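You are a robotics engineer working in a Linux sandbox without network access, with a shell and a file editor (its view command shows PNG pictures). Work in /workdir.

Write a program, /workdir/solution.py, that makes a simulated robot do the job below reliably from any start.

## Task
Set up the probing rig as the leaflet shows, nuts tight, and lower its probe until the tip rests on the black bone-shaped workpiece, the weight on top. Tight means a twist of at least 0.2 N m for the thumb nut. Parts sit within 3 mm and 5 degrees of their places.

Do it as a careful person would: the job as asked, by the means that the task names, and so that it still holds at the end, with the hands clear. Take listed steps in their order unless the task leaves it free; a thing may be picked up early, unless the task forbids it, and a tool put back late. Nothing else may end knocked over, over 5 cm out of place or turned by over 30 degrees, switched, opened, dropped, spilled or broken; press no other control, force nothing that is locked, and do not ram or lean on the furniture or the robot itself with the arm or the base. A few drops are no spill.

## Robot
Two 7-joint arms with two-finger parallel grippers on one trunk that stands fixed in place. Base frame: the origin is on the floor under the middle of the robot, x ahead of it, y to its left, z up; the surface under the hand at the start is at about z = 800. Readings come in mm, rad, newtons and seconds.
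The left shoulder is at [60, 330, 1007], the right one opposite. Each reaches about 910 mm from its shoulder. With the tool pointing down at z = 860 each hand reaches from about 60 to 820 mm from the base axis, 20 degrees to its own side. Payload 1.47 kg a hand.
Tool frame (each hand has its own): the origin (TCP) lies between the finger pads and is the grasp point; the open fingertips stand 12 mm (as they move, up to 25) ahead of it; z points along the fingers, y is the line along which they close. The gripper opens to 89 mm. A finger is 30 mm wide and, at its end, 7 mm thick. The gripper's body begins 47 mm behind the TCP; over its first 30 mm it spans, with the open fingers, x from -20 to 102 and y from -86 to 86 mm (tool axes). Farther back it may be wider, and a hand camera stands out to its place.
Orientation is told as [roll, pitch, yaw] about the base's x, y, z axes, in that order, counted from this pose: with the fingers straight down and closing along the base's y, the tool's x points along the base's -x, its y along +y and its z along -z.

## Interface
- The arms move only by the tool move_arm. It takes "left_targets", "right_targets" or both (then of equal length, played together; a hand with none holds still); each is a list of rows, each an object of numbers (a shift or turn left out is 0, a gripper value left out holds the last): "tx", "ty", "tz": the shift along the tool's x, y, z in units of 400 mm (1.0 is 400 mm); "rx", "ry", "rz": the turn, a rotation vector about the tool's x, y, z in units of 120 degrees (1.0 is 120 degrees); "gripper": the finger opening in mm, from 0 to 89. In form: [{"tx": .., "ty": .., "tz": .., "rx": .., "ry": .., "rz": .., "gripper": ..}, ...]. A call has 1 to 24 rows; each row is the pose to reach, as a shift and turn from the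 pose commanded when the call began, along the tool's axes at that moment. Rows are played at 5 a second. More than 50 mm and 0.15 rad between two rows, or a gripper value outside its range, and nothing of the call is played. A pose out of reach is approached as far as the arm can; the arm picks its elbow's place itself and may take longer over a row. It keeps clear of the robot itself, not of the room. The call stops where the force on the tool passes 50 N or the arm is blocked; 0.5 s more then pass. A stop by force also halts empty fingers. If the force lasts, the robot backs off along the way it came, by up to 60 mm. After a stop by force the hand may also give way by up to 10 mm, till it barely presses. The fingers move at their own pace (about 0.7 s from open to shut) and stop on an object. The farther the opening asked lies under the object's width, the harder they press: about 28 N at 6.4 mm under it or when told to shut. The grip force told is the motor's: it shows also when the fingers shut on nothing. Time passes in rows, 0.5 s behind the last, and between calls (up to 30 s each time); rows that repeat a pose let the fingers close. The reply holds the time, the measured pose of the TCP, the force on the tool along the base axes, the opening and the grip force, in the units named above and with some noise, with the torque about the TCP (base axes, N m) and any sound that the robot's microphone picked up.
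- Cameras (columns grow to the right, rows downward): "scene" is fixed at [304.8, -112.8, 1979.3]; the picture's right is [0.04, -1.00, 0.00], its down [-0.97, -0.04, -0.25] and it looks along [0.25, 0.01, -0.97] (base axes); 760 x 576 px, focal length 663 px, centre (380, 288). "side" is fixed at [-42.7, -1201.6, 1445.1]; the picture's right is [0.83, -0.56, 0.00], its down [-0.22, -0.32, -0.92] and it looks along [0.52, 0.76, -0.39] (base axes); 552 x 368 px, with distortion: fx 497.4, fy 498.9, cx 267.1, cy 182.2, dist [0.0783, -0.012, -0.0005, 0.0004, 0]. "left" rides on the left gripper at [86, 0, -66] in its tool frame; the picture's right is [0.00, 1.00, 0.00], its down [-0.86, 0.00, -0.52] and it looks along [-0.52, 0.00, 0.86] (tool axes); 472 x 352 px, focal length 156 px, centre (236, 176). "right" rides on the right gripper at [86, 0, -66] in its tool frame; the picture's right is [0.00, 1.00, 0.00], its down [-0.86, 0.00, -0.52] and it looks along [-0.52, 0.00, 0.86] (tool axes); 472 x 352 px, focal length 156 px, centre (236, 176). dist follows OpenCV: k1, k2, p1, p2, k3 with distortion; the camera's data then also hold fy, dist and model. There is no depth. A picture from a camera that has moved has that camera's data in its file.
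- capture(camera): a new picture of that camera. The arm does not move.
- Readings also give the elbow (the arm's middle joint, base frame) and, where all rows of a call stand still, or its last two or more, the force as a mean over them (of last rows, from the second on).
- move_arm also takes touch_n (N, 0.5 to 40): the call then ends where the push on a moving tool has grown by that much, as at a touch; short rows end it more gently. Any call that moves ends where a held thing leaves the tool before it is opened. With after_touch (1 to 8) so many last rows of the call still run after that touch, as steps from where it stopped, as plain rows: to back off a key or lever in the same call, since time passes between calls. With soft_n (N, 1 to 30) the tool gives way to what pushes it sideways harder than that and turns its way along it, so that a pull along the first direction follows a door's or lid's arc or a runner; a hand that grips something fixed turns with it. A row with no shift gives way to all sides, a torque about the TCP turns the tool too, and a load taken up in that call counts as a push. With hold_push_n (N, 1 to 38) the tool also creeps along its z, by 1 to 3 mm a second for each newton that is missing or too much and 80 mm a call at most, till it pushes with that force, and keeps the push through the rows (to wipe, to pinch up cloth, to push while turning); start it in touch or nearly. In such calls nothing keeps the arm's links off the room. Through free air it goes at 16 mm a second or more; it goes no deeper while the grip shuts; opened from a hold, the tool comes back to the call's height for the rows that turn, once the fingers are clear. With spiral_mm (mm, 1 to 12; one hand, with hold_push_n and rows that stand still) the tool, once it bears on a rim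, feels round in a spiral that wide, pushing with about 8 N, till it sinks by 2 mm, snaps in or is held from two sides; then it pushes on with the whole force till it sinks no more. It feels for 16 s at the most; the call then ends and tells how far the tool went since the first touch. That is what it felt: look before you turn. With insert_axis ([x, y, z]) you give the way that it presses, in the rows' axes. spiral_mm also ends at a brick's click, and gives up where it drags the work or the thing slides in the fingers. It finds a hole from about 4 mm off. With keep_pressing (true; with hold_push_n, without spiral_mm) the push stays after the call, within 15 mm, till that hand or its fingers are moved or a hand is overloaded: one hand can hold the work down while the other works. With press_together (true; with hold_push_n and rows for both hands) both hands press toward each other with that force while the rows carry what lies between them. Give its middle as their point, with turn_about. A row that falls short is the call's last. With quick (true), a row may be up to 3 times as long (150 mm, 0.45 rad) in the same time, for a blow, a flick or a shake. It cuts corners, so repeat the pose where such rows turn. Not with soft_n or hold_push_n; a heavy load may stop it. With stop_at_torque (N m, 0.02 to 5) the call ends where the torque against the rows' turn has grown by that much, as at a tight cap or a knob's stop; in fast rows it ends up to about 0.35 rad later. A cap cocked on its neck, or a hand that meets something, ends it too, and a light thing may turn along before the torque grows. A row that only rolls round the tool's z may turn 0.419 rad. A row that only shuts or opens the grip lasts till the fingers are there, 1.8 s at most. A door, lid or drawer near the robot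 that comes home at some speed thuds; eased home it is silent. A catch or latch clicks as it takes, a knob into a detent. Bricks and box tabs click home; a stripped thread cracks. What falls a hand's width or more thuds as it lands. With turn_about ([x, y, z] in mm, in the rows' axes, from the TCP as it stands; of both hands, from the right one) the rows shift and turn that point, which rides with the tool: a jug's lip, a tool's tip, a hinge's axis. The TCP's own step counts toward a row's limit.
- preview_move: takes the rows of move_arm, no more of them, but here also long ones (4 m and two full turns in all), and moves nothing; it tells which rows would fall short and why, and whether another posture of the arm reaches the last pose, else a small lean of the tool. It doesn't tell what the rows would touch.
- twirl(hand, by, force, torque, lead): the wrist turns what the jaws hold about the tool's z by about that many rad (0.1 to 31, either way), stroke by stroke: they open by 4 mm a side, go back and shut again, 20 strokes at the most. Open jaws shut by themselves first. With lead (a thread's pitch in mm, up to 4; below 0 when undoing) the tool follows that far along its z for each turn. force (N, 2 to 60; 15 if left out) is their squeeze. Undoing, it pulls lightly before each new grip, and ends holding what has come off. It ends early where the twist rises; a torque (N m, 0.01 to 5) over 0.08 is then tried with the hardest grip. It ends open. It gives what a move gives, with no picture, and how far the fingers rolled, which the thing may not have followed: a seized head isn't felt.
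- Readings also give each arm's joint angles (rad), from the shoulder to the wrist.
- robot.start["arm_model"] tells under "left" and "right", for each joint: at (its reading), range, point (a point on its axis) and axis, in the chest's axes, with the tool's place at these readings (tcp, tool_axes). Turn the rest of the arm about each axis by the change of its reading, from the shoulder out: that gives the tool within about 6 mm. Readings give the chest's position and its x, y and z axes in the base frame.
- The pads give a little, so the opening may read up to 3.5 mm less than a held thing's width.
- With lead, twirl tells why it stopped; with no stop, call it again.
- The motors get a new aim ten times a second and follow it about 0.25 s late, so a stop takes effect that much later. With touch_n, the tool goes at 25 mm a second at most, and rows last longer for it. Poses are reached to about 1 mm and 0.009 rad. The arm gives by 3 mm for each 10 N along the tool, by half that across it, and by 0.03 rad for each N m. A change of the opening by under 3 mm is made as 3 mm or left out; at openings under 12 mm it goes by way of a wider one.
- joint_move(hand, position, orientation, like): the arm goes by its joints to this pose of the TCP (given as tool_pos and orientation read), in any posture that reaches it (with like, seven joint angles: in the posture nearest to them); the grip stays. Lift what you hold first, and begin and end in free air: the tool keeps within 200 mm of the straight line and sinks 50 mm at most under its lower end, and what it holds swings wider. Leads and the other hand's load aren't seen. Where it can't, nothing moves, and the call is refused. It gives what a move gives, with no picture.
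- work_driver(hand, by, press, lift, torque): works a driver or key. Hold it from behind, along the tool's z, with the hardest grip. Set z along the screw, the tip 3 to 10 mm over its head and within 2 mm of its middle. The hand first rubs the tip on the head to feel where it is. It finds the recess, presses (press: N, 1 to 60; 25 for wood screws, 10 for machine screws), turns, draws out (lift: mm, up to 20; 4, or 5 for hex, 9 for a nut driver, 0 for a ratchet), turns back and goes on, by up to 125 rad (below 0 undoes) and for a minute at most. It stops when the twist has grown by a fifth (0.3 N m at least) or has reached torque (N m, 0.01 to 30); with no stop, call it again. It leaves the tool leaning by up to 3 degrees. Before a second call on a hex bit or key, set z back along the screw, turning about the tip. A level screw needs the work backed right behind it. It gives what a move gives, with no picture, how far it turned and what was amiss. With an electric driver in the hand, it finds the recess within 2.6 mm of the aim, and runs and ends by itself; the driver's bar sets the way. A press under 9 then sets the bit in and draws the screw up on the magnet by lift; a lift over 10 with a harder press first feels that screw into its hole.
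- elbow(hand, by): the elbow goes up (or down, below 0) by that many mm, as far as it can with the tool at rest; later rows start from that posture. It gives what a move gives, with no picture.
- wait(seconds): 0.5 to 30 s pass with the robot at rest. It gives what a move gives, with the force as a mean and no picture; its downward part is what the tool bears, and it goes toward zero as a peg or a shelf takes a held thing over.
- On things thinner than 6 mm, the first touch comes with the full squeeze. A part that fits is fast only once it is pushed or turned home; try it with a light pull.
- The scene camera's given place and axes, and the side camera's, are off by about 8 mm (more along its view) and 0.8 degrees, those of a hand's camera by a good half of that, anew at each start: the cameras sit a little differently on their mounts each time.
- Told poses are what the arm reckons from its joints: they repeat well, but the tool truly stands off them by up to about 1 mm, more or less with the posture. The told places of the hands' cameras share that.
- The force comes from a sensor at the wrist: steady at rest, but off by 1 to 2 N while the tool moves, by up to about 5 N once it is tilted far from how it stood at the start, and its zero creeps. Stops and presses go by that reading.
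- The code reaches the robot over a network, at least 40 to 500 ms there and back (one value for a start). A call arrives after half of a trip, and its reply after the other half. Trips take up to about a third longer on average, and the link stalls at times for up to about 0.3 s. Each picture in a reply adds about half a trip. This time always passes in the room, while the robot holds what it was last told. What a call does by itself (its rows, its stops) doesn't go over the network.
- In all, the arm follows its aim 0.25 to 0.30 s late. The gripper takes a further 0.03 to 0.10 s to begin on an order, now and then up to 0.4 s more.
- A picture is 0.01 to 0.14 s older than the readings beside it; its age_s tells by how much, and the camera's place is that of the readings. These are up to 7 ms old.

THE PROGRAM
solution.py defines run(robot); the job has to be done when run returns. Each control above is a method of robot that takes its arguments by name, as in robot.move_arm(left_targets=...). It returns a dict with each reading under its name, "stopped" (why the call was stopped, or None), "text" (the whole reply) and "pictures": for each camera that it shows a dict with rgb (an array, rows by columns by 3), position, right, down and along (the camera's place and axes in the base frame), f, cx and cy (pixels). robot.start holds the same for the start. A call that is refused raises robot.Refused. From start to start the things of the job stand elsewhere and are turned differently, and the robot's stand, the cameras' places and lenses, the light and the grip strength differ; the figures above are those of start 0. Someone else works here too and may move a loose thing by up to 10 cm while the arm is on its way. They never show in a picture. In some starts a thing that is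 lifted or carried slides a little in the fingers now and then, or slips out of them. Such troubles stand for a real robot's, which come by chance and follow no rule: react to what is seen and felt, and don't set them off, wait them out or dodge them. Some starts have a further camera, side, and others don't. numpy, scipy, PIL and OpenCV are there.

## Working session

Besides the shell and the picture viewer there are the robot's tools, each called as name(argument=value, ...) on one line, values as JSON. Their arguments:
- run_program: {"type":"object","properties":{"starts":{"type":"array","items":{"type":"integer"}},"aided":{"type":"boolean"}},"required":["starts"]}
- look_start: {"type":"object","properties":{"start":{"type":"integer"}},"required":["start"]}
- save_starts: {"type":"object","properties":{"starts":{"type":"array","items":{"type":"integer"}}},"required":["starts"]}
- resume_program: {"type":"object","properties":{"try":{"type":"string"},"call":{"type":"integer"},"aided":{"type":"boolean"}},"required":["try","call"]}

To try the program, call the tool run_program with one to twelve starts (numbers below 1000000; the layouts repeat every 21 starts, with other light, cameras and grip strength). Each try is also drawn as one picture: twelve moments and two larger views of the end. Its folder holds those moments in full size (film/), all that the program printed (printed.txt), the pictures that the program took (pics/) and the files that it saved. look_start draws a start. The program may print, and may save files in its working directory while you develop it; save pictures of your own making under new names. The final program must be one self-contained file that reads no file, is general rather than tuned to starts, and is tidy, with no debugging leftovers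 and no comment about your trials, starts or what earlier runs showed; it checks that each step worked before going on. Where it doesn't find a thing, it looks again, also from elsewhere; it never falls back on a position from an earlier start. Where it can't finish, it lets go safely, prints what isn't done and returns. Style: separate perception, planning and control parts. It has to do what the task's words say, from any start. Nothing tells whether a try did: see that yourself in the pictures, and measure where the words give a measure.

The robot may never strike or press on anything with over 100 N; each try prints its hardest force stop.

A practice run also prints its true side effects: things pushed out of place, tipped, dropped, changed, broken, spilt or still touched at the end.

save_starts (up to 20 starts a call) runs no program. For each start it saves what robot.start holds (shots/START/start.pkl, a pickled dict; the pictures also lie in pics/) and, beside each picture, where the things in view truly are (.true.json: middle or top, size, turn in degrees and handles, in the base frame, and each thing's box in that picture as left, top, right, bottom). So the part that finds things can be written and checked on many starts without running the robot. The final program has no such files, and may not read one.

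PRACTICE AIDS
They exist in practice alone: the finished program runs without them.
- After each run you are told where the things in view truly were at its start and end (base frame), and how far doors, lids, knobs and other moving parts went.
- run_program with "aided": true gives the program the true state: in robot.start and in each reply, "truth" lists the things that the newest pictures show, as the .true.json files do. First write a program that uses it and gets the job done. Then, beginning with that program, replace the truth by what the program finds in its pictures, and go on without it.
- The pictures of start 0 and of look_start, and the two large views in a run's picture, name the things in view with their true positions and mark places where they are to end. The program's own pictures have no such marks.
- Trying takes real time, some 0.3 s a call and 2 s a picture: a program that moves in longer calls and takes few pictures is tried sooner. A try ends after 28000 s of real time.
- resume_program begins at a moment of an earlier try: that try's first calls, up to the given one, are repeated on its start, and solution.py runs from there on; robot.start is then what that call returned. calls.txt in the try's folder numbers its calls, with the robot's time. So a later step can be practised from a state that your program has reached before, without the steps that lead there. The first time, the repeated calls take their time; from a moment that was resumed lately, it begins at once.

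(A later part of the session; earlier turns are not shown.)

```bash
cd /workdir; cat > summ.py <<'E'
import json,pickle,glob,sys
for s in map(int,sys.argv[1:]):
  T={}
  for f in glob.glob(f'shots/{s}/pics/*.true.json'):
    for t in json.load(open(f))['things']: T[(t['name'],tuple(t['centre']))]=t
  st=pickle.load(open(f'shots/{s}/start.pkl','rb'))
  print('==',s,list(st['pictures']),st['pictures']['scene']['position'],st['pictures']['scene']['f'],st['pictures']['left']['f'],st['pictures']['right']['f'],st['left_tool_pos'],st['right_tool_pos'])
  print('; '.join(f"{t['name'].split()[0][:4]}{t['name'].split()[-1][:3]} {int(t['centre'][0])},{int(t['centre'][1])},{int(t['centre'][2])} y{int(t['yaw'])} t{t['tilt']}" for k,t in sorted(T.items())))
E
python3 summ.py $(seq 0 22)
```

```text
== 0 ['scene', 'right', 'left', 'side'] [ 304.8 -112.8 1979.3] 663.3 156.2 156.2 [378.9, 99.8, 1180.3] [351.6, -172.7, 1128.4]
bonewor 770,358,819 y-160 t6; bowewor 728,185,819 y-90 t0; bridcol 677,-310,842 y-73 t0; bridcol 691,-393,842 y-2 t0; datubal 587,118,828 y52 t0; guidbus 571,-255,819 y51 t0; locadow 568,432,821 y144 t0; locadow 633,290,827 y109 t0; locadow 640,416,821 y18 t0; locadow 646,145,827 y92 t0; locadow 740,285,827 y156 t0; plunpro 670,-510,821 y-10 t90; probbri 739,-326,822 y-88 t0; probwei 545,-487,807 y52 t0; probbas 553,-60,858 y178 t0; rounwor 658,191,819 y75 t0
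== 1 ['scene', 'right', 'left', 'side'] [ 653.6  196.4 1981.4] 649.7 156.2 156.2 [337.1, 199.1, 1166.7] [372.3, -121.8, 1139.8]
bonewor 668,462,819 y-121 t8; bowewor 628,285,819 y-90 t0; bridcol 403,-319,811 y92 t90; bridcol 588,-366,842 y-37 t0; datubal 485,519,828 y108 t0; guidbus 576,-130,818 y-98 t0; locadow 434,301,806 y90 t90; locadow 473,367,827 y26 t0; locadow 490,475,827 y-90 t0; locadow 521,502,827 y-16 t0; locadow 566,339,827 y-117 t0; plunpro 516,-120,830 y154 t95; probbri 635,-235,822 y-90 t0; probwei 525,-388,811 y47 t10; probbas 560,65,858 y-90 t0; rounwor 561,428,819 y163 t0
== 2 ['scene', 'right', 'left', 'side'] [ 181.2 -281.4 2310.6] 791.3 156.2 156.2 [362.5, 150.4, 1201.7] [340.7, -192.4, 1169.9]
bonewor 670,394,819 y-180 t0; bowewor 723,122,819 y142 t13; bridcol 572,-376,842 y-156 t0; bridcol 658,-286,842 y51 t0; datubal 631,320,834 y77 t0; guidbus 569,-286,818 y159 t0; locadow 541,301,821 y-41 t0; locadow 568,245,827 y-73 t0; locadow 682,285,827 y-65 t0; locadow 732,211,827 y-163 t0; locadow 732,277,827 y-46 t0; plunpro 616,-215,827 y-103 t90; probbri 735,-335,822 y-90 t0; probwei 564,-468,813 y-22 t0; probbas 595,-60,858 y-14 t0; rounwor 615,187,819 y-3 t0
== 3 ['scene', 'right', 'left', 'side'] [ 230.2 -177.2 1969.9] 654.8 156.2 156.2 [341.7, 192.1, 1175.5] [352.1, -171.3, 1160.6]
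bonewor 642,465,818 y-168 t9; bowewor 631,216,819 y67 t0; bridcol 545,-219,842 y25 t0; bridcol 714,-131,836 y-25 t0; datubal 717,193,834 y51 t0; guidbus 625,-374,818 y-93 t0; locadow 563,365,827 y-73 t0; locadow 576,317,827 y-88 t0; locadow 645,379,827 y11 t0; locadow 674,318,827 y-72 t0; locadow 707,318,827 y-42 t0; plunpro 609,-216,879 y-90 t1; probbri 685,-285,822 y-90 t0; probwei 498,-410,812 y114 t12; probbas 549,13,858 y7 t0; rounwor 713,368,819 y-92 t0
== 4 ['scene', 'right', 'left', 'side'] [ 535.9  144.9 2018.4] 612.4 156.2 156.2 [333.1, 207.1, 1162.7] [378.2, -100.8, 1107.3]
bonewor 650,517,819 y93 t0; bowewor 546,307,819 y91 t0; bridcol 539,-251,817 y-144 t90; bridcol 541,-369,811 y-5 t90; datubal 443,530,828 y8 t0; guidbus 578,-33,813 y101 t0; locadow 433,267,806 y109 t90; locadow 444,368,821 y17 t0; locadow 457,488,827 y34 t0; locadow 540,491,827 y79 t0; locadow 671,318,821 y107 t0; plunpro 533,-173,824 y-35 t78; probbri 635,-185,822 y-90 t0; probwei 464,-303,813 y-114 t0; probbas 483,132,858 y-9 t0; rounwor 544,394,819 y174 t0
== 5 ['scene', 'right', 'left', 'side'] [ 609.6  321.9 2022.5] 629.6 156.2 156.2 [388.7, 251.5, 1115.5] [376.6, -107.7, 1152.0]
bonewor 630,429,819 y-90 t0; bowewor 637,278,819 y110 t0; bridcol 422,-160,811 y-90 t90; bridcol 536,-313,842 y77 t0; datubal 476,561,811 y-176 t93; guidbus 445,-297,813 y-179 t0; locadow 444,452,821 y-81 t0; locadow 458,330,827 y27 t0; locadow 463,298,827 y-1 t0; locadow 515,331,827 y141 t0; locadow 516,207,818 y137 t50; plunpro 549,-259,827 y73 t90; probbri 641,-280,822 y81 t0; probwei 440,-373,810 y58 t9; probbas 536,73,858 y-90 t0; rounwor 567,432,819 y70 t0
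== 6 ['scene', 'right', 'left', 'side'] [ 359.3  -89.2 1983.6] 708.1 156.2 156.2 [373.4, 117.1, 1195.5] [352.9, -169.7, 1163.1]
bonewor 745,353,819 y151 t0; bowewor 728,185,819 y-90 t0; bridcol 513,-394,811 y90 t90; bridcol 638,-356,842 y-128 t0; datubal 516,384,811 y-87 t92; guidbus 684,-184,813 y-73 t59; locadow 534,186,806 y-96 t90; locadow 629,274,827 y46 t0; locadow 641,239,827 y158 t0; locadow 679,217,827 y35 t0; locadow 775,256,821 y-122 t0; plunpro 583,-298,827 y138 t90; probbri 735,-335,822 y-90 t0; probwei 594,-485,811 y10 t10; probbas 660,-35,858 y-90 t0; rounwor 562,135,819 y115 t0
== 7 ['scene', 'right', 'left', 'side'] [ 315.5 -199.6 2070.8] 691.5 156.2 156.2 [324.2, 631.1, 1171.8] [379.1, -572.2, 1102.1]
bonewor 830,476,817 y60 t7; bowewor 778,285,819 y-90 t0; bridcol 660,-181,842 y91 t0; bridcol 734,-321,842 y-96 t0; datubal 638,183,811 y11 t92; guidbus 697,-221,819 y-89 t0; locadow 598,464,821 y-150 t0; locadow 606,304,827 y37 t0; locadow 664,494,827 y-5 t0; locadow 670,409,827 y143 t0; locadow 734,328,827 y58 t0; plunpro 711,-68,821 y71 t90; probbri 792,-303,822 y-90 t0; probwei 729,-389,811 y105 t9; probbas 624,58,858 y177 t0; rounwor 705,270,819 y-90 t0
== 8 ['scene', 'right', 'left', 'side'] [ 767.4 -243.5 1990.9] 591.5 156.2 156.2 [385.5, 70.7, 1113.1] [419.2, -302.3, 1108.8]
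bonewor 621,325,819 y-24 t0; bowewor 625,120,819 y-73 t0; bridcol 576,-392,842 y26 t0; bridcol 651,-579,811 y-180 t90; datubal 540,189,834 y27 t0; guidbus 456,-403,818 y-21 t0; locadow 460,284,827 y141 t0; locadow 463,54,806 y163 t90; locadow 503,393,821 y-68 t0; locadow 581,206,827 y-145 t0; locadow 686,250,806 y90 t90; plunpro 467,-335,827 y97 t90; probbri 635,-385,822 y-90 t0; probwei 468,-488,813 y135 t0; probbas 459,-83,858 y-157 t0; rounwor 555,120,819 y-90 t0
== 9 ['scene', 'right', 'left', 'side'] [ 297.1   38.5 2036.8] 725.3 156.2 156.2 [338.5, 618.0, 1109.4] [373.0, -118.2, 1180.8]
bonewor 772,456,818 y-92 t12; bowewor 728,285,819 y-90 t0; bridcol 637,-235,842 y-2 t0; bridcol 681,-329,842 y40 t0; datubal 709,518,828 y90 t0; guidbus 630,-352,818 y-133 t0; locadow 616,332,827 y-100 t0; locadow 620,519,821 y16 t0; locadow 643,474,827 y-123 t0; locadow 644,354,827 y-90 t0; locadow 772,275,821 y85 t0; plunpro 647,-117,832 y-139 t100; probbri 731,-258,822 y92 t0; probwei 551,-384,811 y152 t11; probbas 660,65,858 y-90 t0; rounwor 641,229,819 y13 t0
== 10 ['scene', 'right', 'left', 'side'] [ 271.6 -268.7 1987. ] 676.1 156.2 156.2 [370.9, 128.1, 1181.2] [333.1, -206.2, 1151.6]
bonewor 617,390,819 y-143 t0; bowewor 678,185,819 y-90 t0; bridcol 446,-251,811 y-92 t90; bridcol 493,-486,836 y1 t0; datubal 597,253,834 y8 t0; guidbus 586,-209,818 y29 t0; locadow 484,205,806 y-105 t90; locadow 506,131,827 y155 t0; locadow 508,304,827 y-71 t0; locadow 531,403,827 y3 t0; locadow 724,259,821 y-112 t0; plunpro 598,-318,827 y126 t90; probbri 685,-335,822 y-90 t0; probwei 511,-362,813 y-99 t0; probbas 578,-23,858 y180 t0; rounwor 582,187,819 y158 t0
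== 11 ['scene', 'right', 'left', 'side'] [ 432.7 -100.4 2034.1] 636.4 156.2 156.2 [336.3, 200.2, 1156.0] [379.7, -95.5, 1170.9]
bonewor 606,378,819 y86 t0; bowewor 587,198,819 y-172 t0; bridcol 586,-253,842 y-84 t0; bridcol 654,-437,836 y94 t0; datubal 637,280,834 y-65 t0; guidbus 524,-318,818 y104 t0; locadow 444,214,821 y156 t0; locadow 459,465,821 y67 t0; locadow 463,334,827 y-56 t0; locadow 540,382,827 y20 t0; locadow 663,187,827 y138 t0; plunpro 419,-298,821 y12 t90; probbri 641,-270,822 y-88 t0; probwei 477,-215,813 y-148 t0; probbas 459,12,858 y-21 t0; rounwor 569,275,819 y177 t0
== 12 ['scene', 'right', 'left', 'side'] [ 586.9  -58.9 2039.4] 662.8 156.2 156.2 [365.3, 142.5, 1169.8] [358.7, -157.6, 1133.5]
bonewor 643,426,819 y-59 t0; bowewor 628,235,819 y-90 t0; bridcol 535,-191,842 y176 t0; bridcol 580,-170,842 y-94 t0; datubal 512,425,834 y-64 t0; guidbus 490,-309,818 y-87 t0; locadow 481,337,827 y-91 t0; locadow 507,361,827 y-17 t0; locadow 560,203,827 y92 t0; locadow 566,310,827 y43 t0; locadow 571,401,827 y-156 t0; plunpro 588,-553,821 y-80 t90; probbri 634,-285,822 y-87 t0; probwei 518,-367,813 y-132 t0; probbas 501,10,858 y-169 t0; rounwor 442,201,817 y-177 t11
== 13 ['scene', 'right', 'left', 'side'] [ 312.6 -135.9 1976.7] 621.9 156.2 156.2 [414.6, 207.0, 1096.0] [370.7, -125.5, 1125.8]
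bonewor 730,379,819 y-90 t0; bowewor 728,235,819 y-90 t0; bridcol 634,-165,842 y105 t0; bridcol 687,-267,842 y-21 t0; datubal 659,308,834 y98 t0; guidbus 619,-335,818 y149 t0; locadow 542,167,821 y97 t0; locadow 542,321,821 y10 t0; locadow 585,232,827 y-105 t0; locadow 618,252,827 y44 t0; locadow 776,364,821 y-89 t0; plunpro 659,-216,879 y-90 t1; probbri 735,-285,822 y-90 t0; probwei 548,-367,812 y-162 t12; probbas 577,23,858 y2 t0; rounwor 660,417,819 y-128 t0
== 14 ['scene', 'right', 'left', 'side'] [ 400.8 -122.4 1981.7] 599.8 156.2 156.2 [361.1, 152.3, 1196.0] [371.8, -122.6, 1144.8]
bonewor 730,429,819 y-90 t0; bowewor 728,285,819 y-90 t0; bridcol 511,-141,811 y91 t90; bridcol 675,-96,842 y-23 t0; datubal 581,197,819 y82 t59; guidbus 556,-275,818 y164 t0; locadow 562,511,821 y158 t0; locadow 596,396,827 y93 t0; locadow 664,512,821 y-95 t0; locadow 670,206,815 y-174 t59; locadow 721,515,821 y118 t0; plunpro 665,-276,827 y40 t90; probbri 735,-235,822 y-90 t0; probwei 655,-363,813 y-108 t0; probbas 660,65,858 y-90 t0; rounwor 642,463,819 y-142 t0
== 15 ['scene', 'right', 'left', 'side'] [ 655.9  -63.5 2022.5] 473.8 156.2 156.2 [341.9, 191.1, 1194.5] [366.9, -137.2, 1142.5]
bonewor 759,441,819 y-28 t0; bowewor 728,235,819 y-90 t0; bridcol 634,-265,842 y-129 t0; bridcol 689,-260,842 y-93 t0; datubal 642,383,834 y54 t0; guidbus 533,-322,813 y-92 t59; locadow 575,432,827 y144 t0; locadow 590,393,827 y-118 t0; locadow 594,342,827 y52 t0; locadow 636,333,827 y116 t0; locadow 669,180,827 y4 t0; plunpro 654,-199,827 y138 t90; probbri 735,-285,822 y-90 t0; probwei 558,-230,813 y161 t0; probbas 570,17,858 y-169 t0; rounwor 642,270,819 y-97 t0
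== 16 ['scene', 'right', 'left', 'side'] [ 290.7 -134.  1985.1] 625.2 156.2 156.2 [366.9, 135.2, 1120.4] [355.5, -599.9, 1104.1]
bonewor 756,382,819 y-106 t0; bowewor 728,185,819 y-90 t0; bridcol 541,-299,836 y-8 t0; bridcol 557,-228,842 y45 t0; datubal 570,415,828 y176 t0; guidbus 524,-380,814 y90 t90; locadow 559,244,827 y-136 t0; locadow 616,387,827 y-125 t0; locadow 644,340,827 y33 t0; locadow 661,387,827 y-77 t0; locadow 760,119,821 y-37 t0; plunpro 667,-332,827 y143 t90; probbri 735,-335,822 y-90 t0; probwei 590,-435,813 y-90 t0; probbas 660,-35,858 y-90 t0; rounwor 641,248,819 y126 t0
== 17 ['scene', 'right', 'left', 'side'] [ 624.8  -49.7 2044.6] 673.8 156.2 156.2 [417.1, 201.1, 1139.6] [368.8, -132.1, 1139.9]
bonewor 645,465,818 y24 t8; bowewor 668,236,819 y-92 t0; bridcol 580,-160,842 y-167 t0; bridcol 604,-359,842 y-18 t0; datubal 529,460,834 y99 t0; guidbus 494,-383,813 y163 t0; locadow 506,200,827 y-35 t0; locadow 564,166,821 y93 t0; locadow 596,304,827 y99 t0; locadow 665,330,827 y160 t0; locadow 726,303,821 y-91 t0; plunpro 608,-297,827 y-35 t90; probbri 685,-285,822 y-90 t0; probwei 604,-435,811 y-118 t11; probbas 571,6,858 y-83 t0; rounwor 489,278,818 y58 t13
== 18 ['scene', 'right', 'left', 'side'] [ 632.   -68.8 2012.9] 609.1 156.2 156.2 [361.0, 151.3, 1095.6] [367.4, -136.0, 1132.4]
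bonewor 630,329,819 y-90 t0; bowewor 628,185,819 y-90 t0; bridcol 497,-295,842 y145 t0; bridcol 586,-379,842 y-106 t0; datubal 547,390,834 y61 t0; guidbus 623,-165,814 y-174 t90; locadow 464,364,827 y104 t0; locadow 470,240,827 y129 t0; locadow 493,346,827 y176 t0; locadow 553,253,827 y27 t0; locadow 604,419,821 y164 t0; plunpro 491,-222,827 y-146 t90; probbri 631,-333,822 y-92 t0; probwei 525,-478,812 y132 t12; probbas 535,-26,858 y-92 t0; rounwor 541,325,819 y25 t0
== 19 ['scene', 'right', 'left', 'side'] [ 688.4  121.3 2025. ] 613.5 156.2 156.2 [355.8, 164.3, 1192.6] [371.2, -126.8, 1115.7]
bonewor 655,511,818 y153 t9; bowewor 696,305,819 y109 t0; bridcol 603,-178,842 y101 t0; bridcol 656,-248,842 y-178 t0; datubal 526,517,828 y-59 t0; guidbus 527,-196,818 y-6 t0; locadow 512,393,827 y-19 t0; locadow 540,384,827 y47 t0; locadow 634,378,827 y95 t0; locadow 641,406,827 y-173 t0; locadow 697,413,827 y-149 t0; plunpro 584,-295,827 y-174 t90; probbri 699,-258,822 y-89 t0; probwei 580,-368,813 y118 t0; probbas 512,68,858 y100 t0; rounwor 599,307,819 y95 t0
== 20 ['scene', 'right', 'left', 'side'] [ 630.6  119.7 2010.8] 542.1 156.2 156.2 [360.6, 152.5, 1171.4] [363.0, -146.3, 1163.7]
bonewor 730,379,819 y-90 t0; bowewor 738,224,819 y103 t0; bridcol 611,-414,842 y127 t0; bridcol 698,-308,842 y142 t0; datubal 549,281,828 y-65 t0; guidbus 647,-277,818 y-69 t0; locadow 541,187,821 y77 t0; locadow 564,325,827 y156 t0; locadow 617,477,806 y-1 t90; locadow 632,189,827 y-174 t0; locadow 681,308,827 y-156 t0; plunpro 659,-216,879 y-90 t1; probbri 769,-373,815 y88 t35; probwei 545,-379,811 y-180 t10; probbas 670,26,858 y-87 t0; rounwor 657,401,819 y157 t0
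== 21 ['scene', 'right', 'left', 'side'] [ 571.2 -184.5 2091.2] 676.8 156.2 156.2 [453.1, 664.8, 1073.1] [351.4, -172.5, 1128.1]
bonewor 770,358,819 y-160 t6; bowewor 728,185,819 y-90 t0; bridcol 677,-310,842 y-73 t0; bridcol 691,-393,842 y-2 t0; datubal 587,118,828 y52 t0; guidbus 571,-255,819 y51 t0; locadow 568,432,821 y144 t0; locadow 633,290,827 y109 t0; locadow 640,416,821 y18 t0; locadow 646,145,827 y92 t0; locadow 740,285,827 y156 t0; plunpro 670,-510,821 y-10 t90; probbri 739,-326,822 y-88 t0; probwei 545,-487,807 y52 t0; probbas 553,-60,858 y178 t0; rounwor 658,191,819 y75 t0
== 22 ['scene', 'right', 'left', 'side'] [ 717.5  -32.  1980.6] 687.2 156.2 156.2 [383.0, 258.7, 1114.7] [371.2, -124.9, 1105.9]
bonewor 668,462,819 y-121 t8; bowewor 628,285,819 y-90 t0; bridcol 403,-319,811 y92 t90; bridcol 588,-366,842 y-37 t0; datubal 485,519,828 y108 t0; guidbus 576,-130,818 y-98 t0; locadow 434,301,806 y90 t90; locadow 473,367,827 y26 t0; locadow 490,475,827 y-90 t0; locadow 521,502,827 y-16 t0; locadow 566,339,827 y-117 t0; plunpro 516,-120,830 y154 t95; probbri 635,-235,822 y-90 t0; probwei 525,-388,811 y47 t10; probbas 560,65,858 y-90 t0; rounwor 561,428,819 y163 t0
```

View /workdir/pics/m2.png

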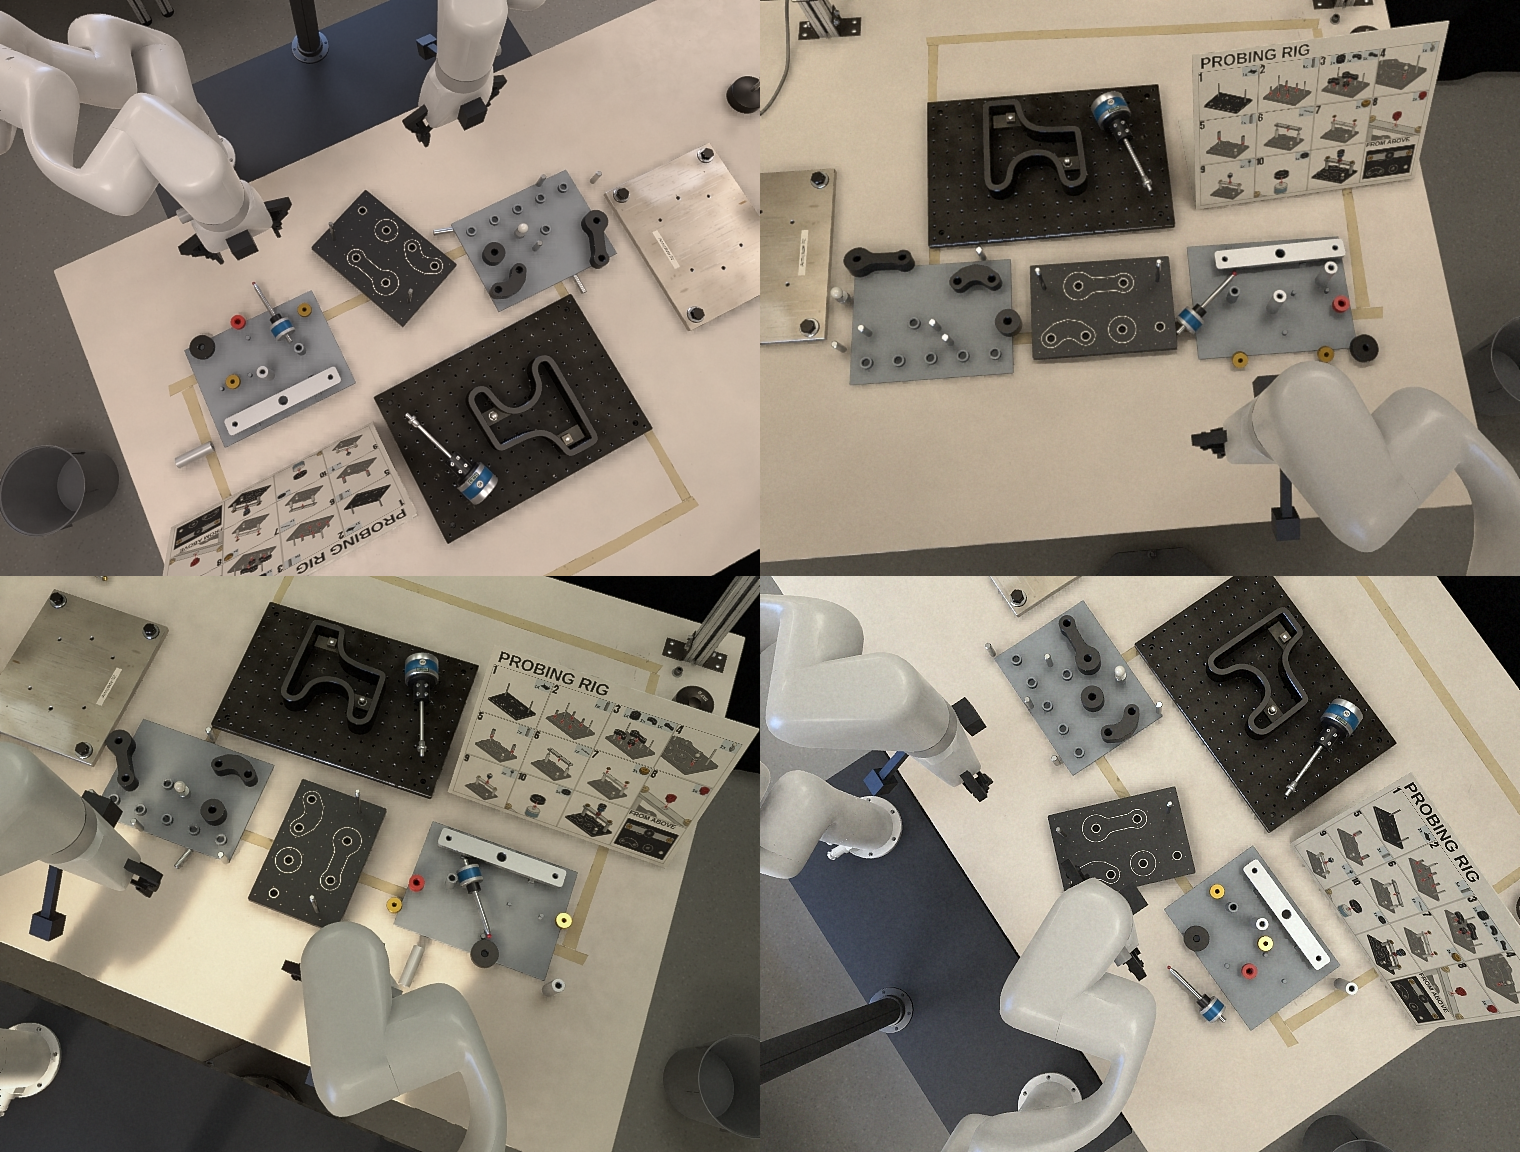

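View /workdir/pics/m3.png

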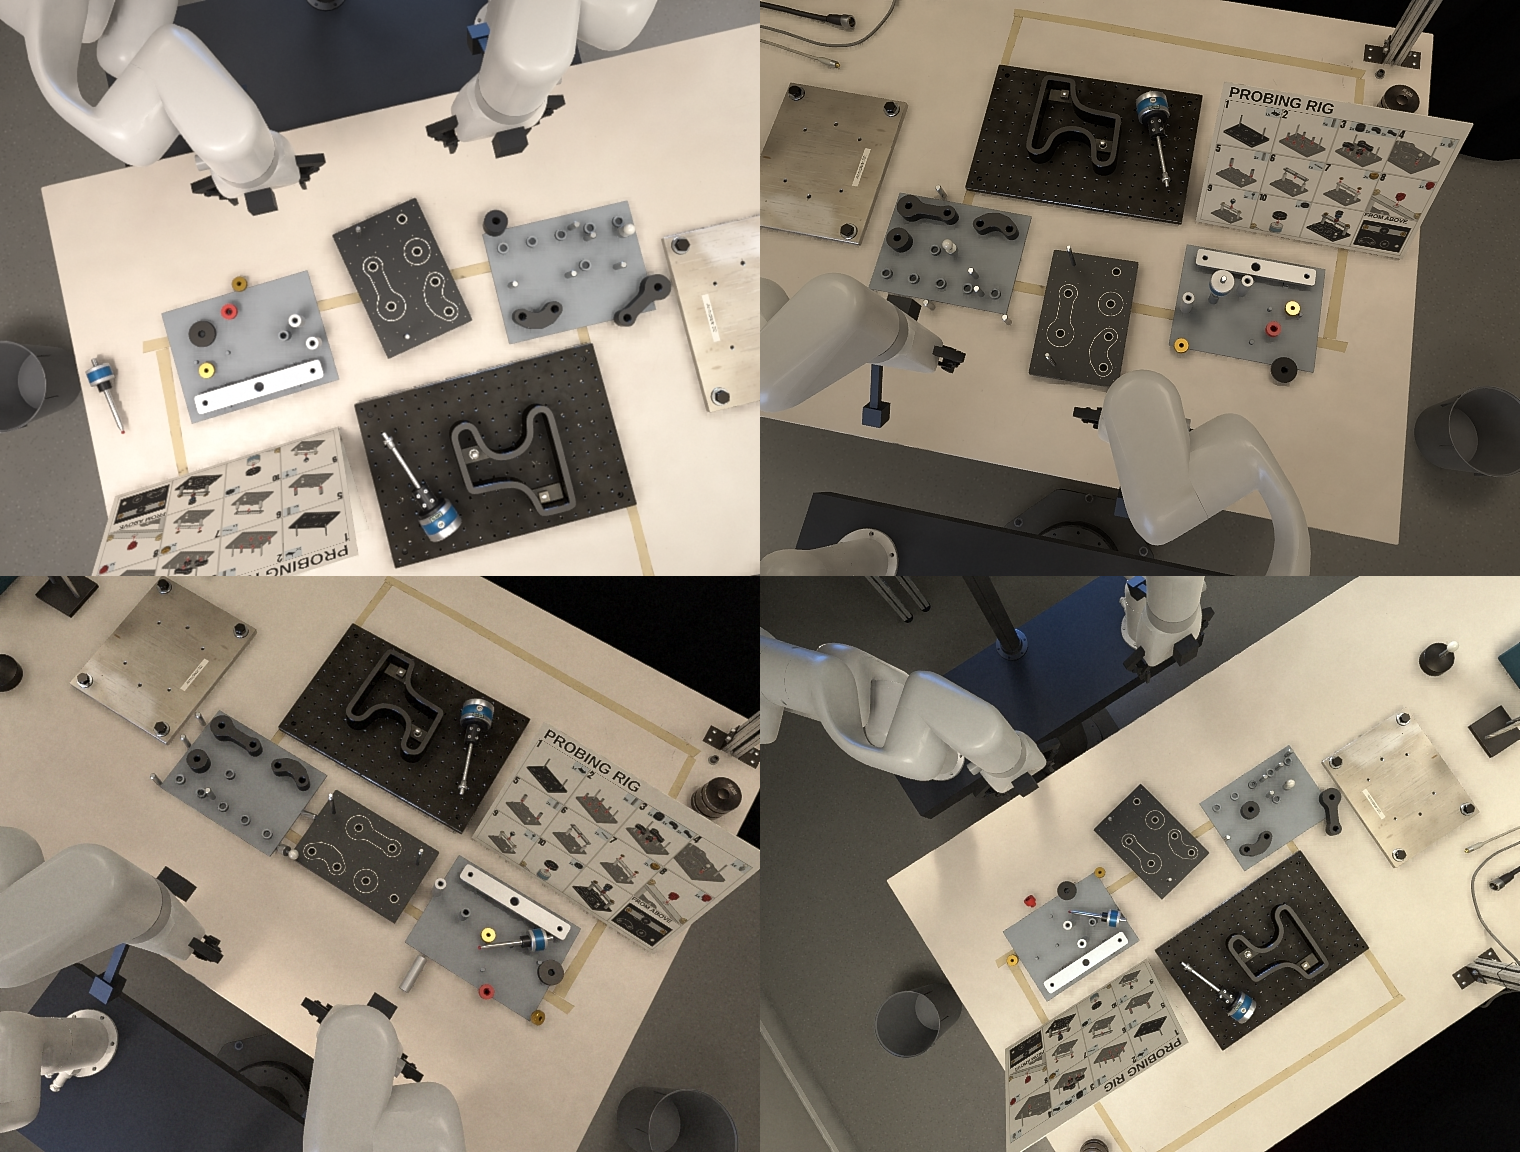

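View /workdir/pics/m4.png

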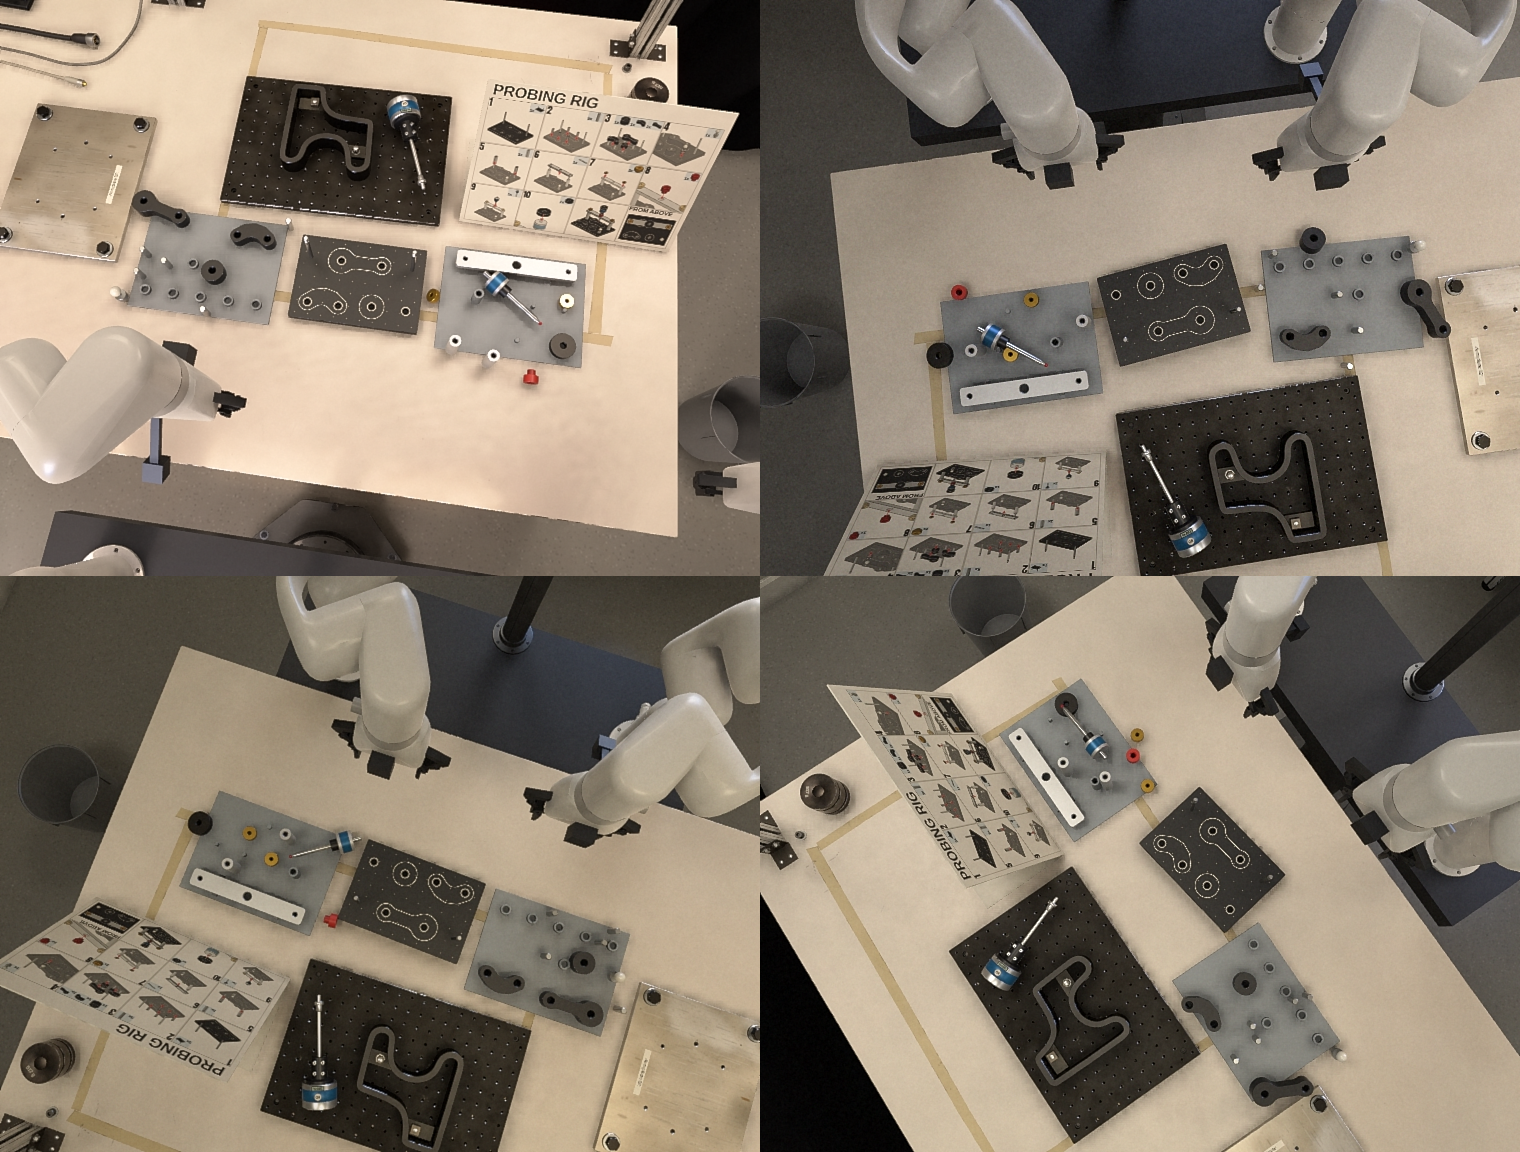

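```bash
cd /workdir; cat > solution.py <<'E'
import numpy as np, time, os, pickle
from scipy.spatial.transform import Rotation as Rot
R0=np.diag([-1.,1,-1])
def rpy(o): return Rot.from_euler('xyz',o).as_matrix()@R0
class A:
    def __init__(s,robot): s.r=robot; s.last=robot.start
    def pose(s,h): return np.array(s.last[h+'_tool_pos'],float), rpy(s.last[h+'_orientation'])
    def go(s,h,p,R,g=None,**kw):
        p0,Ra=s.pose(h); d=Ra.T@(np.array(p,float)-p0); w=Rot.from_matrix(Ra.T@R).as_rotvec()
        n=int(max(1,np.ceil(np.linalg.norm(d)/45),np.ceil(np.linalg.norm(w)/.14)))
        rows=[]
        for i in range(1,n+1):
            f=i/n; r=dict(zip(['tx','ty','tz','rx','ry','rz'],[*(d*f/400),*(w*f/np.radians(120))]))
            if g is not None: r['gripper']=g
            rows.append({k:float(v) for k,v in r.items()})
        t=time.time()
        s.last=s.r.move_arm(**{h+'_targets':rows},**kw)
        print('go',h,p,'->',s.last[h+'_tool_pos'],s.last[h+'_orientation'],s.last['stopped'],list(s.last['pictures']),round(time.time()-t,2),s.last['t'])
def run(robot):
    print(os.getcwd(),os.listdir('.'),os.path.exists('/workdir/summ.py'),os.cpu_count(),[x for x in dir(robot) if x[0]!='_'])
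    print(robot.start['truth'])
    a=A(robot)
    a.go('right',[700,-400,1030],rpy([0,-.5,0]))
    print(a.last['text']); print(a.last.keys())
    t=time.time(); c=robot.capture(camera='right'); print(time.time()-t, c['text'],c.keys())
    a.go('right',[800,-400,990],rpy([0,-.4,0]))
    robot.capture(camera='right')
    a.go('right',[800,-550,990],rpy([0,-.4,0]))
    robot.capture(camera='right')
    a.go('right',[680,-330,950],rpy([0,0,0]))
    robot.capture(camera='right')
    a.go('right',[670,-500,900],rpy([0,0,0]))
    robot.capture(camera='right')
    a.go('right',[600,-250,950],rpy([0,0,0]))
    a.go('right',[560,-240,880],rpy([0,0,0]))
    robot.capture(camera='right')
    a.go('right',[560,-60,970],rpy([0,0,0]))
    robot.capture(camera='right')
    a.go('left',[660,300,950],rpy([0,0,0]))
    robot.capture(camera='left')
    a.go('left',[600,130,900],rpy([0,0,0]))
    c=robot.capture(camera='left')
    print(c['truth'])
    pv=robot.preview_move(left_targets=[dict(tx=-.8,rz=1.0)]); print(pv)
    t=time.time(); w=robot.wait(seconds=0.5); print(time.time()-t,w)
E
```

```text
(no output)
```

run_program(starts=[0], aided=true)

```text
start 0: the program ran to its end; ended at 29 s after 21 calls; force stops 0; side effects: none; picture: runs/003_start0/film.png
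truly, at the start (base frame, mm): probing base middle [553.0, -60.0, 858.0], turned 178.0 degrees; locating dowel middle [633.0, 290.0, 827.0], turned 109.0 degrees; locating dowel middle [568.0, 432.0, 821.0], turned 144.0 degrees; locating dowel middle [640.0, 416.0, 821.0], turned 18.0 degrees; locating dowel middle [740.0, 285.0, 827.0], turned 156.0 degrees; locating dowel middle [646.0, 145.0, 827.0], turned 92.0 degrees; bone-shaped workpiece middle [770.0, 358.0, 819.0], turned -160.0 degrees; bowed workpiece middle [728.0, 185.0, 819.0], turned -90.0 degrees; round workpiece middle [658.0, 191.0, 819.0], turned 75.0 degrees; datum ball middle [587.0, 118.0, 828.0], turned 52.0 degrees; bridge column middle [677.0, -310.0, 842.0], turned -73.0 degrees; bridge column middle [691.0, -393.0, 842.0], turned -2.0 degrees; probe bridge middle [739.0, -326.0, 822.0], turned -88.0 degrees; guide bush middle [571.0, -255.0, 819.0], turned 51.0 degrees; plunger probe middle [670.0, -510.0, 821.0], turned -10.0 degrees; probe weight middle [545.0, -487.0, 807.0], turned 52.0 degrees
truly, at the end (base frame, mm): probing base middle [553.0, -60.0, 858.0], turned 178.0 degrees; locating dowel middle [633.0, 290.0, 827.0], turned 109.0 degrees; locating dowel middle [568.0, 432.0, 821.0], turned 144.0 degrees; locating dowel middle [640.0, 416.0, 821.0], turned 18.0 degrees; locating dowel middle [740.0, 285.0, 827.0], turned 156.0 degrees; locating dowel middle [646.0, 145.0, 827.0], turned 92.0 degrees; bone-shaped workpiece middle [770.0, 358.0, 819.0], turned -160.0 degrees; bowed workpiece middle [728.0, 185.0, 819.0], turned -90.0 degrees; round workpiece middle [658.0, 191.0, 819.0], turned 75.0 degrees; datum ball middle [587.0, 118.0, 828.0], turned 52.0 degrees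; bridge column middle [677.0, -310.0, 842.0], turned -73.0 degrees; bridge column middle [691.0, -393.0, 842.0], turned -2.0 degrees; probe bridge middle [739.0, -326.0, 822.0], turned -88.0 degrees; guide bush middle [571.0, -255.0, 819.0], turned 51.0 degrees; plunger probe middle [670.0, -510.0, 821.0], turned -10.0 degrees; probe weight middle [545.0, -487.0, 807.0], turned 52.0 degrees
1.121, 1.693, -2.026], 'right_elbow': [317.0, -399.8, 1140.9], 'chest position': [-0.2, -0.1, 1007.1], 'chest axes': [[1.0, 0.0, 0.0], [0.0, 1.0, 0.0], [0.0, 0.0, 1.0]], 'truth': [{'name': 'probing base', 'centre': [553.0, -60.0, 858.0], 'size': [250.0, 170.0, 116.0], 'yaw': 178.0, 'tilt': 0, 'foot_top_z': [800.0, 916.0]}, {'name': 'locating dowel', 'centre': [633.0, 290.0, 827.0], 'size': [12.0, 12.0, 42.0], 'yaw': 109.0, 'tilt': 0, 'foot_top_z': [806.0, 848.0]}, {'name': 'locating dowel', 'centre': [568.0, 432.0, 821.0], 'size': [12.0, 12.0, 42.0], 'yaw': 144.0, 'tilt': 0, 'foot_top_z': [800.0, 842.0]}, {'name': 'locating dowel', 'centre': [640.0, 416.0, 821.0], 'size': [12.0, 12.0, 42.0], 'yaw': 18.0, 'tilt': 0, 'foot_top_z': [800.0, 842.0]}, {'name': 'locating dowel', 'centre': [740.0, 285.0, 827.0], 'size': [12.0, 12.0, 42.0], 'yaw': 156.0, 'tilt': 0, 'foot_top_z': [806.0, 848.0]}, {'name': 'locating dowel', 'centre': [646.0, 145.0, 827.0], 'size': [12.0, 12.0, 42.0], 'yaw': 92.0, 'tilt': 0, 'foot_top_z': [806.0, 848.0]}, {'name': 'bone-shaped workpiece', 'centre': [770.0, 358.0, 819.0], 'size': [120.0, 48.0, 26.0], 'yaw': -160.0, 'tilt': 6, 'foot_top_z': [799.0, 838.0]}, {'name': 'bowed workpiece', 'centre': [728.0, 185.0, 819.0], 'size': [89.0, 44.0, 26.0], 'yaw': -90.0, 'tilt': 0, 'foot_top_z': [806.0, 832.0]}, {'name': 'round workpiece', 'centre': [658.0, 191.0, 819.0], 'size':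 [44.0, 44.0, 26.0], 'yaw': 75.0, 'tilt': 0, 'foot_top_z': [806.0, 832.0]}, {'name': 'datum ball', 'centre': [587.0, 118.0, 828.0], 'size': [22.0, 22.0, 56.0], 'yaw': 52.0, 'tilt': 0, 'foot_top_z': [800.0, 856.0]}, {'name': 'bridge column', 'centre': [677.0, -310.0, 842.0], 'size': [22.0, 22.0, 72.0], 'yaw': -73.0, 'tilt': 0, 'foot_top_z': [806.0, 878.0]}, {'name': 'bridge column', 'centre': [691.0, -393.0, 842.0], 'size': [22.0, 22.0, 72.0], 'yaw': -2.0, 'tilt': 0, 'foot_top_z': [806.0, 878.0]}, {'name': 'probe bridge', 'centre': [739.0, -326.0, 822.0], 'size': [234.0, 34.0, 12.0], 'yaw': -88.0, 'tilt': 0, 'foot_top_z': [816.0, 828.0]}, {'name': 'guide bush', 'centre': [571.0, -255.0, 819.0], 'size': [28.0, 28.0, 25.0], 'yaw': 51.0, 'tilt': 0, 'foot_top_z': [806.0, 831.0]}, {'name': 'plunger probe', 'centre': [670.0, -510.0, 821.0], 'size': [42.0, 42.0, 147.0], 'yaw': -10.0, 'tilt': 90, 'foot_top_z': [800.0, 842.0]}, {'name': 'probe weight', 'centre': [545.0, -487.0, 807.0], 'size': [48.0, 48.0, 14.0], 'yaw': 52.0, 'tilt': 0, 'foot_top_z': [800.0, 814.0]}], 'pictures': {}}
```

```bash
cd /workdir; ls -R runs/003_start0 | head -80; cut -c1-700 runs/003_start0/printed.txt; cat runs/003_start0/calls.txt | cut -c1-150
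```

```text
runs/003_start0:
calls.txt
film
film.png
pics
printed.txt
solution.py

runs/003_start0/film:
00_0s.png
01_0s.png
02_5s.png
03_5s.png
04_13s.png
05_13s.png
06_19s.png
07_19s.png
08_27s.png
09_27s.png
10_29s.png
11_29s.png

runs/003_start0/pics:
000_left.json
000_left.png
000_right.json
000_right.png
000_scene.json
000_scene.png
000_side.json
000_side.png
002_right.json
002_right.png
004_right.json
004_right.png
007_right.json
007_right.png
009_right.json
009_right.png
012_right.json
012_right.png
015_right.json
015_right.png
018_right.json
018_right.png
020_left.json
020_left.png
023_left.json
023_left.png
/workdir/runs/003_start0 ['.link', 'solution.py', 'printed.txt', 'pics'] True 2 ['Refused', 'start']
[{'name': 'probing base', 'centre': [553.0, -60.0, 858.0], 'size': [250.0, 170.0, 116.0], 'yaw': 178.0, 'tilt': 0, 'foot_top_z': [800.0, 916.0]}, {'name': 'locating dowel', 'centre': [633.0, 290.0, 827.0], 'size': [12.0, 12.0, 42.0], 'yaw': 109.0, 'tilt': 0, 'foot_top_z': [806.0, 848.0]}, {'name': 'locating dowel', 'centre': [568.0, 432.0, 821.0], 'size': [12.0, 12.0, 42.0], 'yaw': 144.0, 'tilt': 0, 'foot_top_z': [800.0, 842.0]}, {'name': 'locating dowel', 'centre': [640.0, 416.0, 821.0], 'size': [12.0, 12.0, 42.0], 'yaw': 18.0, 'tilt': 0, 'foot_top_z': [800.0, 842.0]}, {'name': 'locating dowel', 'centre': [740.0, 285.0, 827.0], 'size': [12.0, 12.0, 42.0], 'yaw': 156.0, 'tilt': 0, 'foot_top_
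go right [700, -400, 1030] -> [699.5, -399.5, 1030.7] [0.002, -0.494, 0.003] None [] 0.75 2.8
t: 2.8
left_tool_pos: [378.8, 99.9, 1180.5]
left_orientation: [0.0, 0.0, 0.0]
left_contact_force: [-0.3, 0.4, -0.1]
left_wrist_torque: [-0.05, -0.04, 0.0]
left_width: 88.8
left_grasp_force: 0.0
left_joint angles: [0.824, -0.22, -0.162, 1.651, -0.037, 1.707, -2.482]
left_elbow: [56.9, 346.0, 1304.1]
right_tool_pos: [699.5, -399.5, 1030.7]
right_orientation: [0.002, -0.494, 0.003]
right_contact_force: [-1.0, 0.2, 0.6]
right_wrist_torque: [-0.01, -0.09, -0.01]
right_width: 88.8
right_grasp_force: 0.1
right_joint angles: [2.021, -0.482, -1.958, 1.74, -0.588, 0.759, -2.899]
right_elbow: [170.9, -446.9, 1258.2]
right joints allow a turn about the tool's z of: [6.283, -0.349]
chest position: [-0.2, 0.0, 1007.1]
chest axes: [[1.0, 0.0001, 0.0001], [-0.0001, 1.0, -0.0001], [-0.0001, 0.0001, 1.0]]
dict_keys(['stopped', 'text', 't', 'left_tool_pos', 'left_orientation', 'left_contact_force', 'left_wrist_torque', 'left_width', 'left_grasp_force', 'left_joint angles', 'left_elbow', 'right_tool_pos', 'right_orientation', 'right_contact_force', 'right_wrist_torque', 'right_width', 'right_grasp_force', 'right_joint angles', 'right_elbow', "right joints allow a turn about the tool's z of", 'chest position', 'chest axes', 'truth', 'pictures'])
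0.5642740726470947 taken dict_keys(['stopped', 'text', 'taken', 'truth', 'pictures'])
go right [800, -400, 990] -> [801.1, -400.8, 989.5] [-0.003, -0.405, 0.002] None [] 0.43 4.9
go right [800, -550, 990] -> [798.7, -531.8, 989.3] [0.005, -0.405, -0.005] None [] 0.75 7.1
go right [680, -330, 950] -> [680.5, -329.2, 949.9] [-0.009, 0.0, 0.0] None [] 0.53 9.5
go right [670, -500, 900] -> [670.3, -499.0, 899.4] [0.003, 0.002, 0.002] None [] 0.61 12.5
go right [600, -250, 950] -> [600.2, -251.2, 950.3] [0.003, 0.003, -0.004] None [] 0.68 15.8
go right [560, -240, 880] -> [559.9, -240.3, 880.4] [0.002, 0.0, -0.003] None [] 0.31 17.0
go right [560, -60, 970] -> [560.0, -59.6, 969.3] [0.0, 0.0, 0.002] None [] 0.5 19.3
go left [660, 300, 950] -> [660.0, 298.3, 950.7] [0.002, 0.0, 0.0] None [] 0.85 23.4
go left [600, 130, 900] -> [600.0, 131.4, 900.3] [-0.005, 0.002, 0.0] None [] 0.63 26.5
[{'name': 'probing base', 'centre': [553.0, -60.0, 858.0], 'size': [250.0, 170.0, 116.0], 'yaw': 178.0, 'tilt': 0, 'foot_top_z': [800.0, 916.0]}, {'name': 'locating dowel', 'centre': [633.0, 290.0, 827.0], 'size': [12.0, 12.0, 42.0], 'yaw': 109.0, 'tilt': 0, 'foot_top_z': [806.0, 848.0]}, {'name': 'locating dowel', 'centre': [568.0, 432.0, 821.0], 'size': [12.0, 12.0, 42.0], 'yaw': 144.0, 'tilt': 0, 'foot_top_z': [800.0, 842.0]}, {'name': 'locating dowel', 'centre': [640.0, 416.0, 821.0], 'size': [12.0, 12.0, 42.0], 'yaw': 18.0, 'tilt': 0, 'foot_top_z': [800.0, 842.0]}, {'name': 'locating dowel', 'centre': [740.0, 285.0, 827.0], 'size': [12.0, 12.0, 42.0], 'yaw': 156.0, 'tilt': 0, 'foot_top_
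{'stopped': None, 'text': 'left hand would fall short: row 1 (row 1: joint 7 at its end (1 is at the shoulder); short by 218.0 mm and 1.431 rad; no clear posture reaches the last pose from here)', 'left hand would fall short': 'row 1 (row 1: joint 7 at its end (1 is at the shoulder); short by 218.0 mm and 1.431 rad; no clear posture reaches the last pose from here)', 'truth': [{'name': 'probing base', 'centre': [553.0, -60.0, 858.0], 'size': [250.0, 170.0, 116.0], 'yaw': 178.0, 'tilt': 0, 'foot_top_z': [800.0, 916.0]}, {'name': 'locating dowel', 'centre': [633.0, 290.0, 827.0], 'size': [12.0, 12.0, 42.0], 'yaw': 109.0, 'tilt': 0, 'foot_top_z': [806.0, 848.0]}, {'name': 'locating dowel', 'cen
0.29045677185058594 {'stopped': None, 'text': 't: 28.5\nleft_tool_pos: [600.0, 131.3, 900.4]\nleft_orientation: [-0.005, 0.002, 0.0]\nleft_contact_force: [0.0, -0.1, 0.1]\nleft_mean force: [-0.13, 0.04, 0.09]\nleft_wrist_torque: [0.02, 0.0, -0.01]\nleft_width: 88.8\nleft_grasp_force: 0.1\nleft_joint angles: [0.178, 0.417, 0.204, 1.695, -0.089, 1.038, -2.731]\nleft_elbow: [221.0, 290.0, 1254.1]\nright_tool_pos: [559.6, -59.8, 969.5]\nright_orientation: [0.0, -0.002, 0.002]\nright_contact_force: [-0.2, 0.3, 0.2]\nright_mean force: [-0.01, 0.28, 0.1]\nright_wrist_torque: [-0.04, -0.03, 0.0]\nright_width: 88.8\nright_grasp_force: 0.1\nright_joint angles: [2.679, -1.117, -1.457, 1.525, -1.121, 1.
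1 2.8 s move_arm
2 3.1 s capture
3 4.9 s move_arm
4 5.2 s capture
5 7.1 s move_arm
6 7.4 s capture
7 9.5 s move_arm
8 9.8 s capture
9 12.5 s move_arm
10 12.8 s capture
11 15.8 s move_arm
12 17.0 s move_arm
13 17.3 s capture
14 19.3 s move_arm
15 19.6 s capture
16 23.4 s move_arm
17 23.7 s capture
18 26.5 s move_arm
19 26.8 s capture
20 27.2 s preview_move
21 28.5 s wait
```

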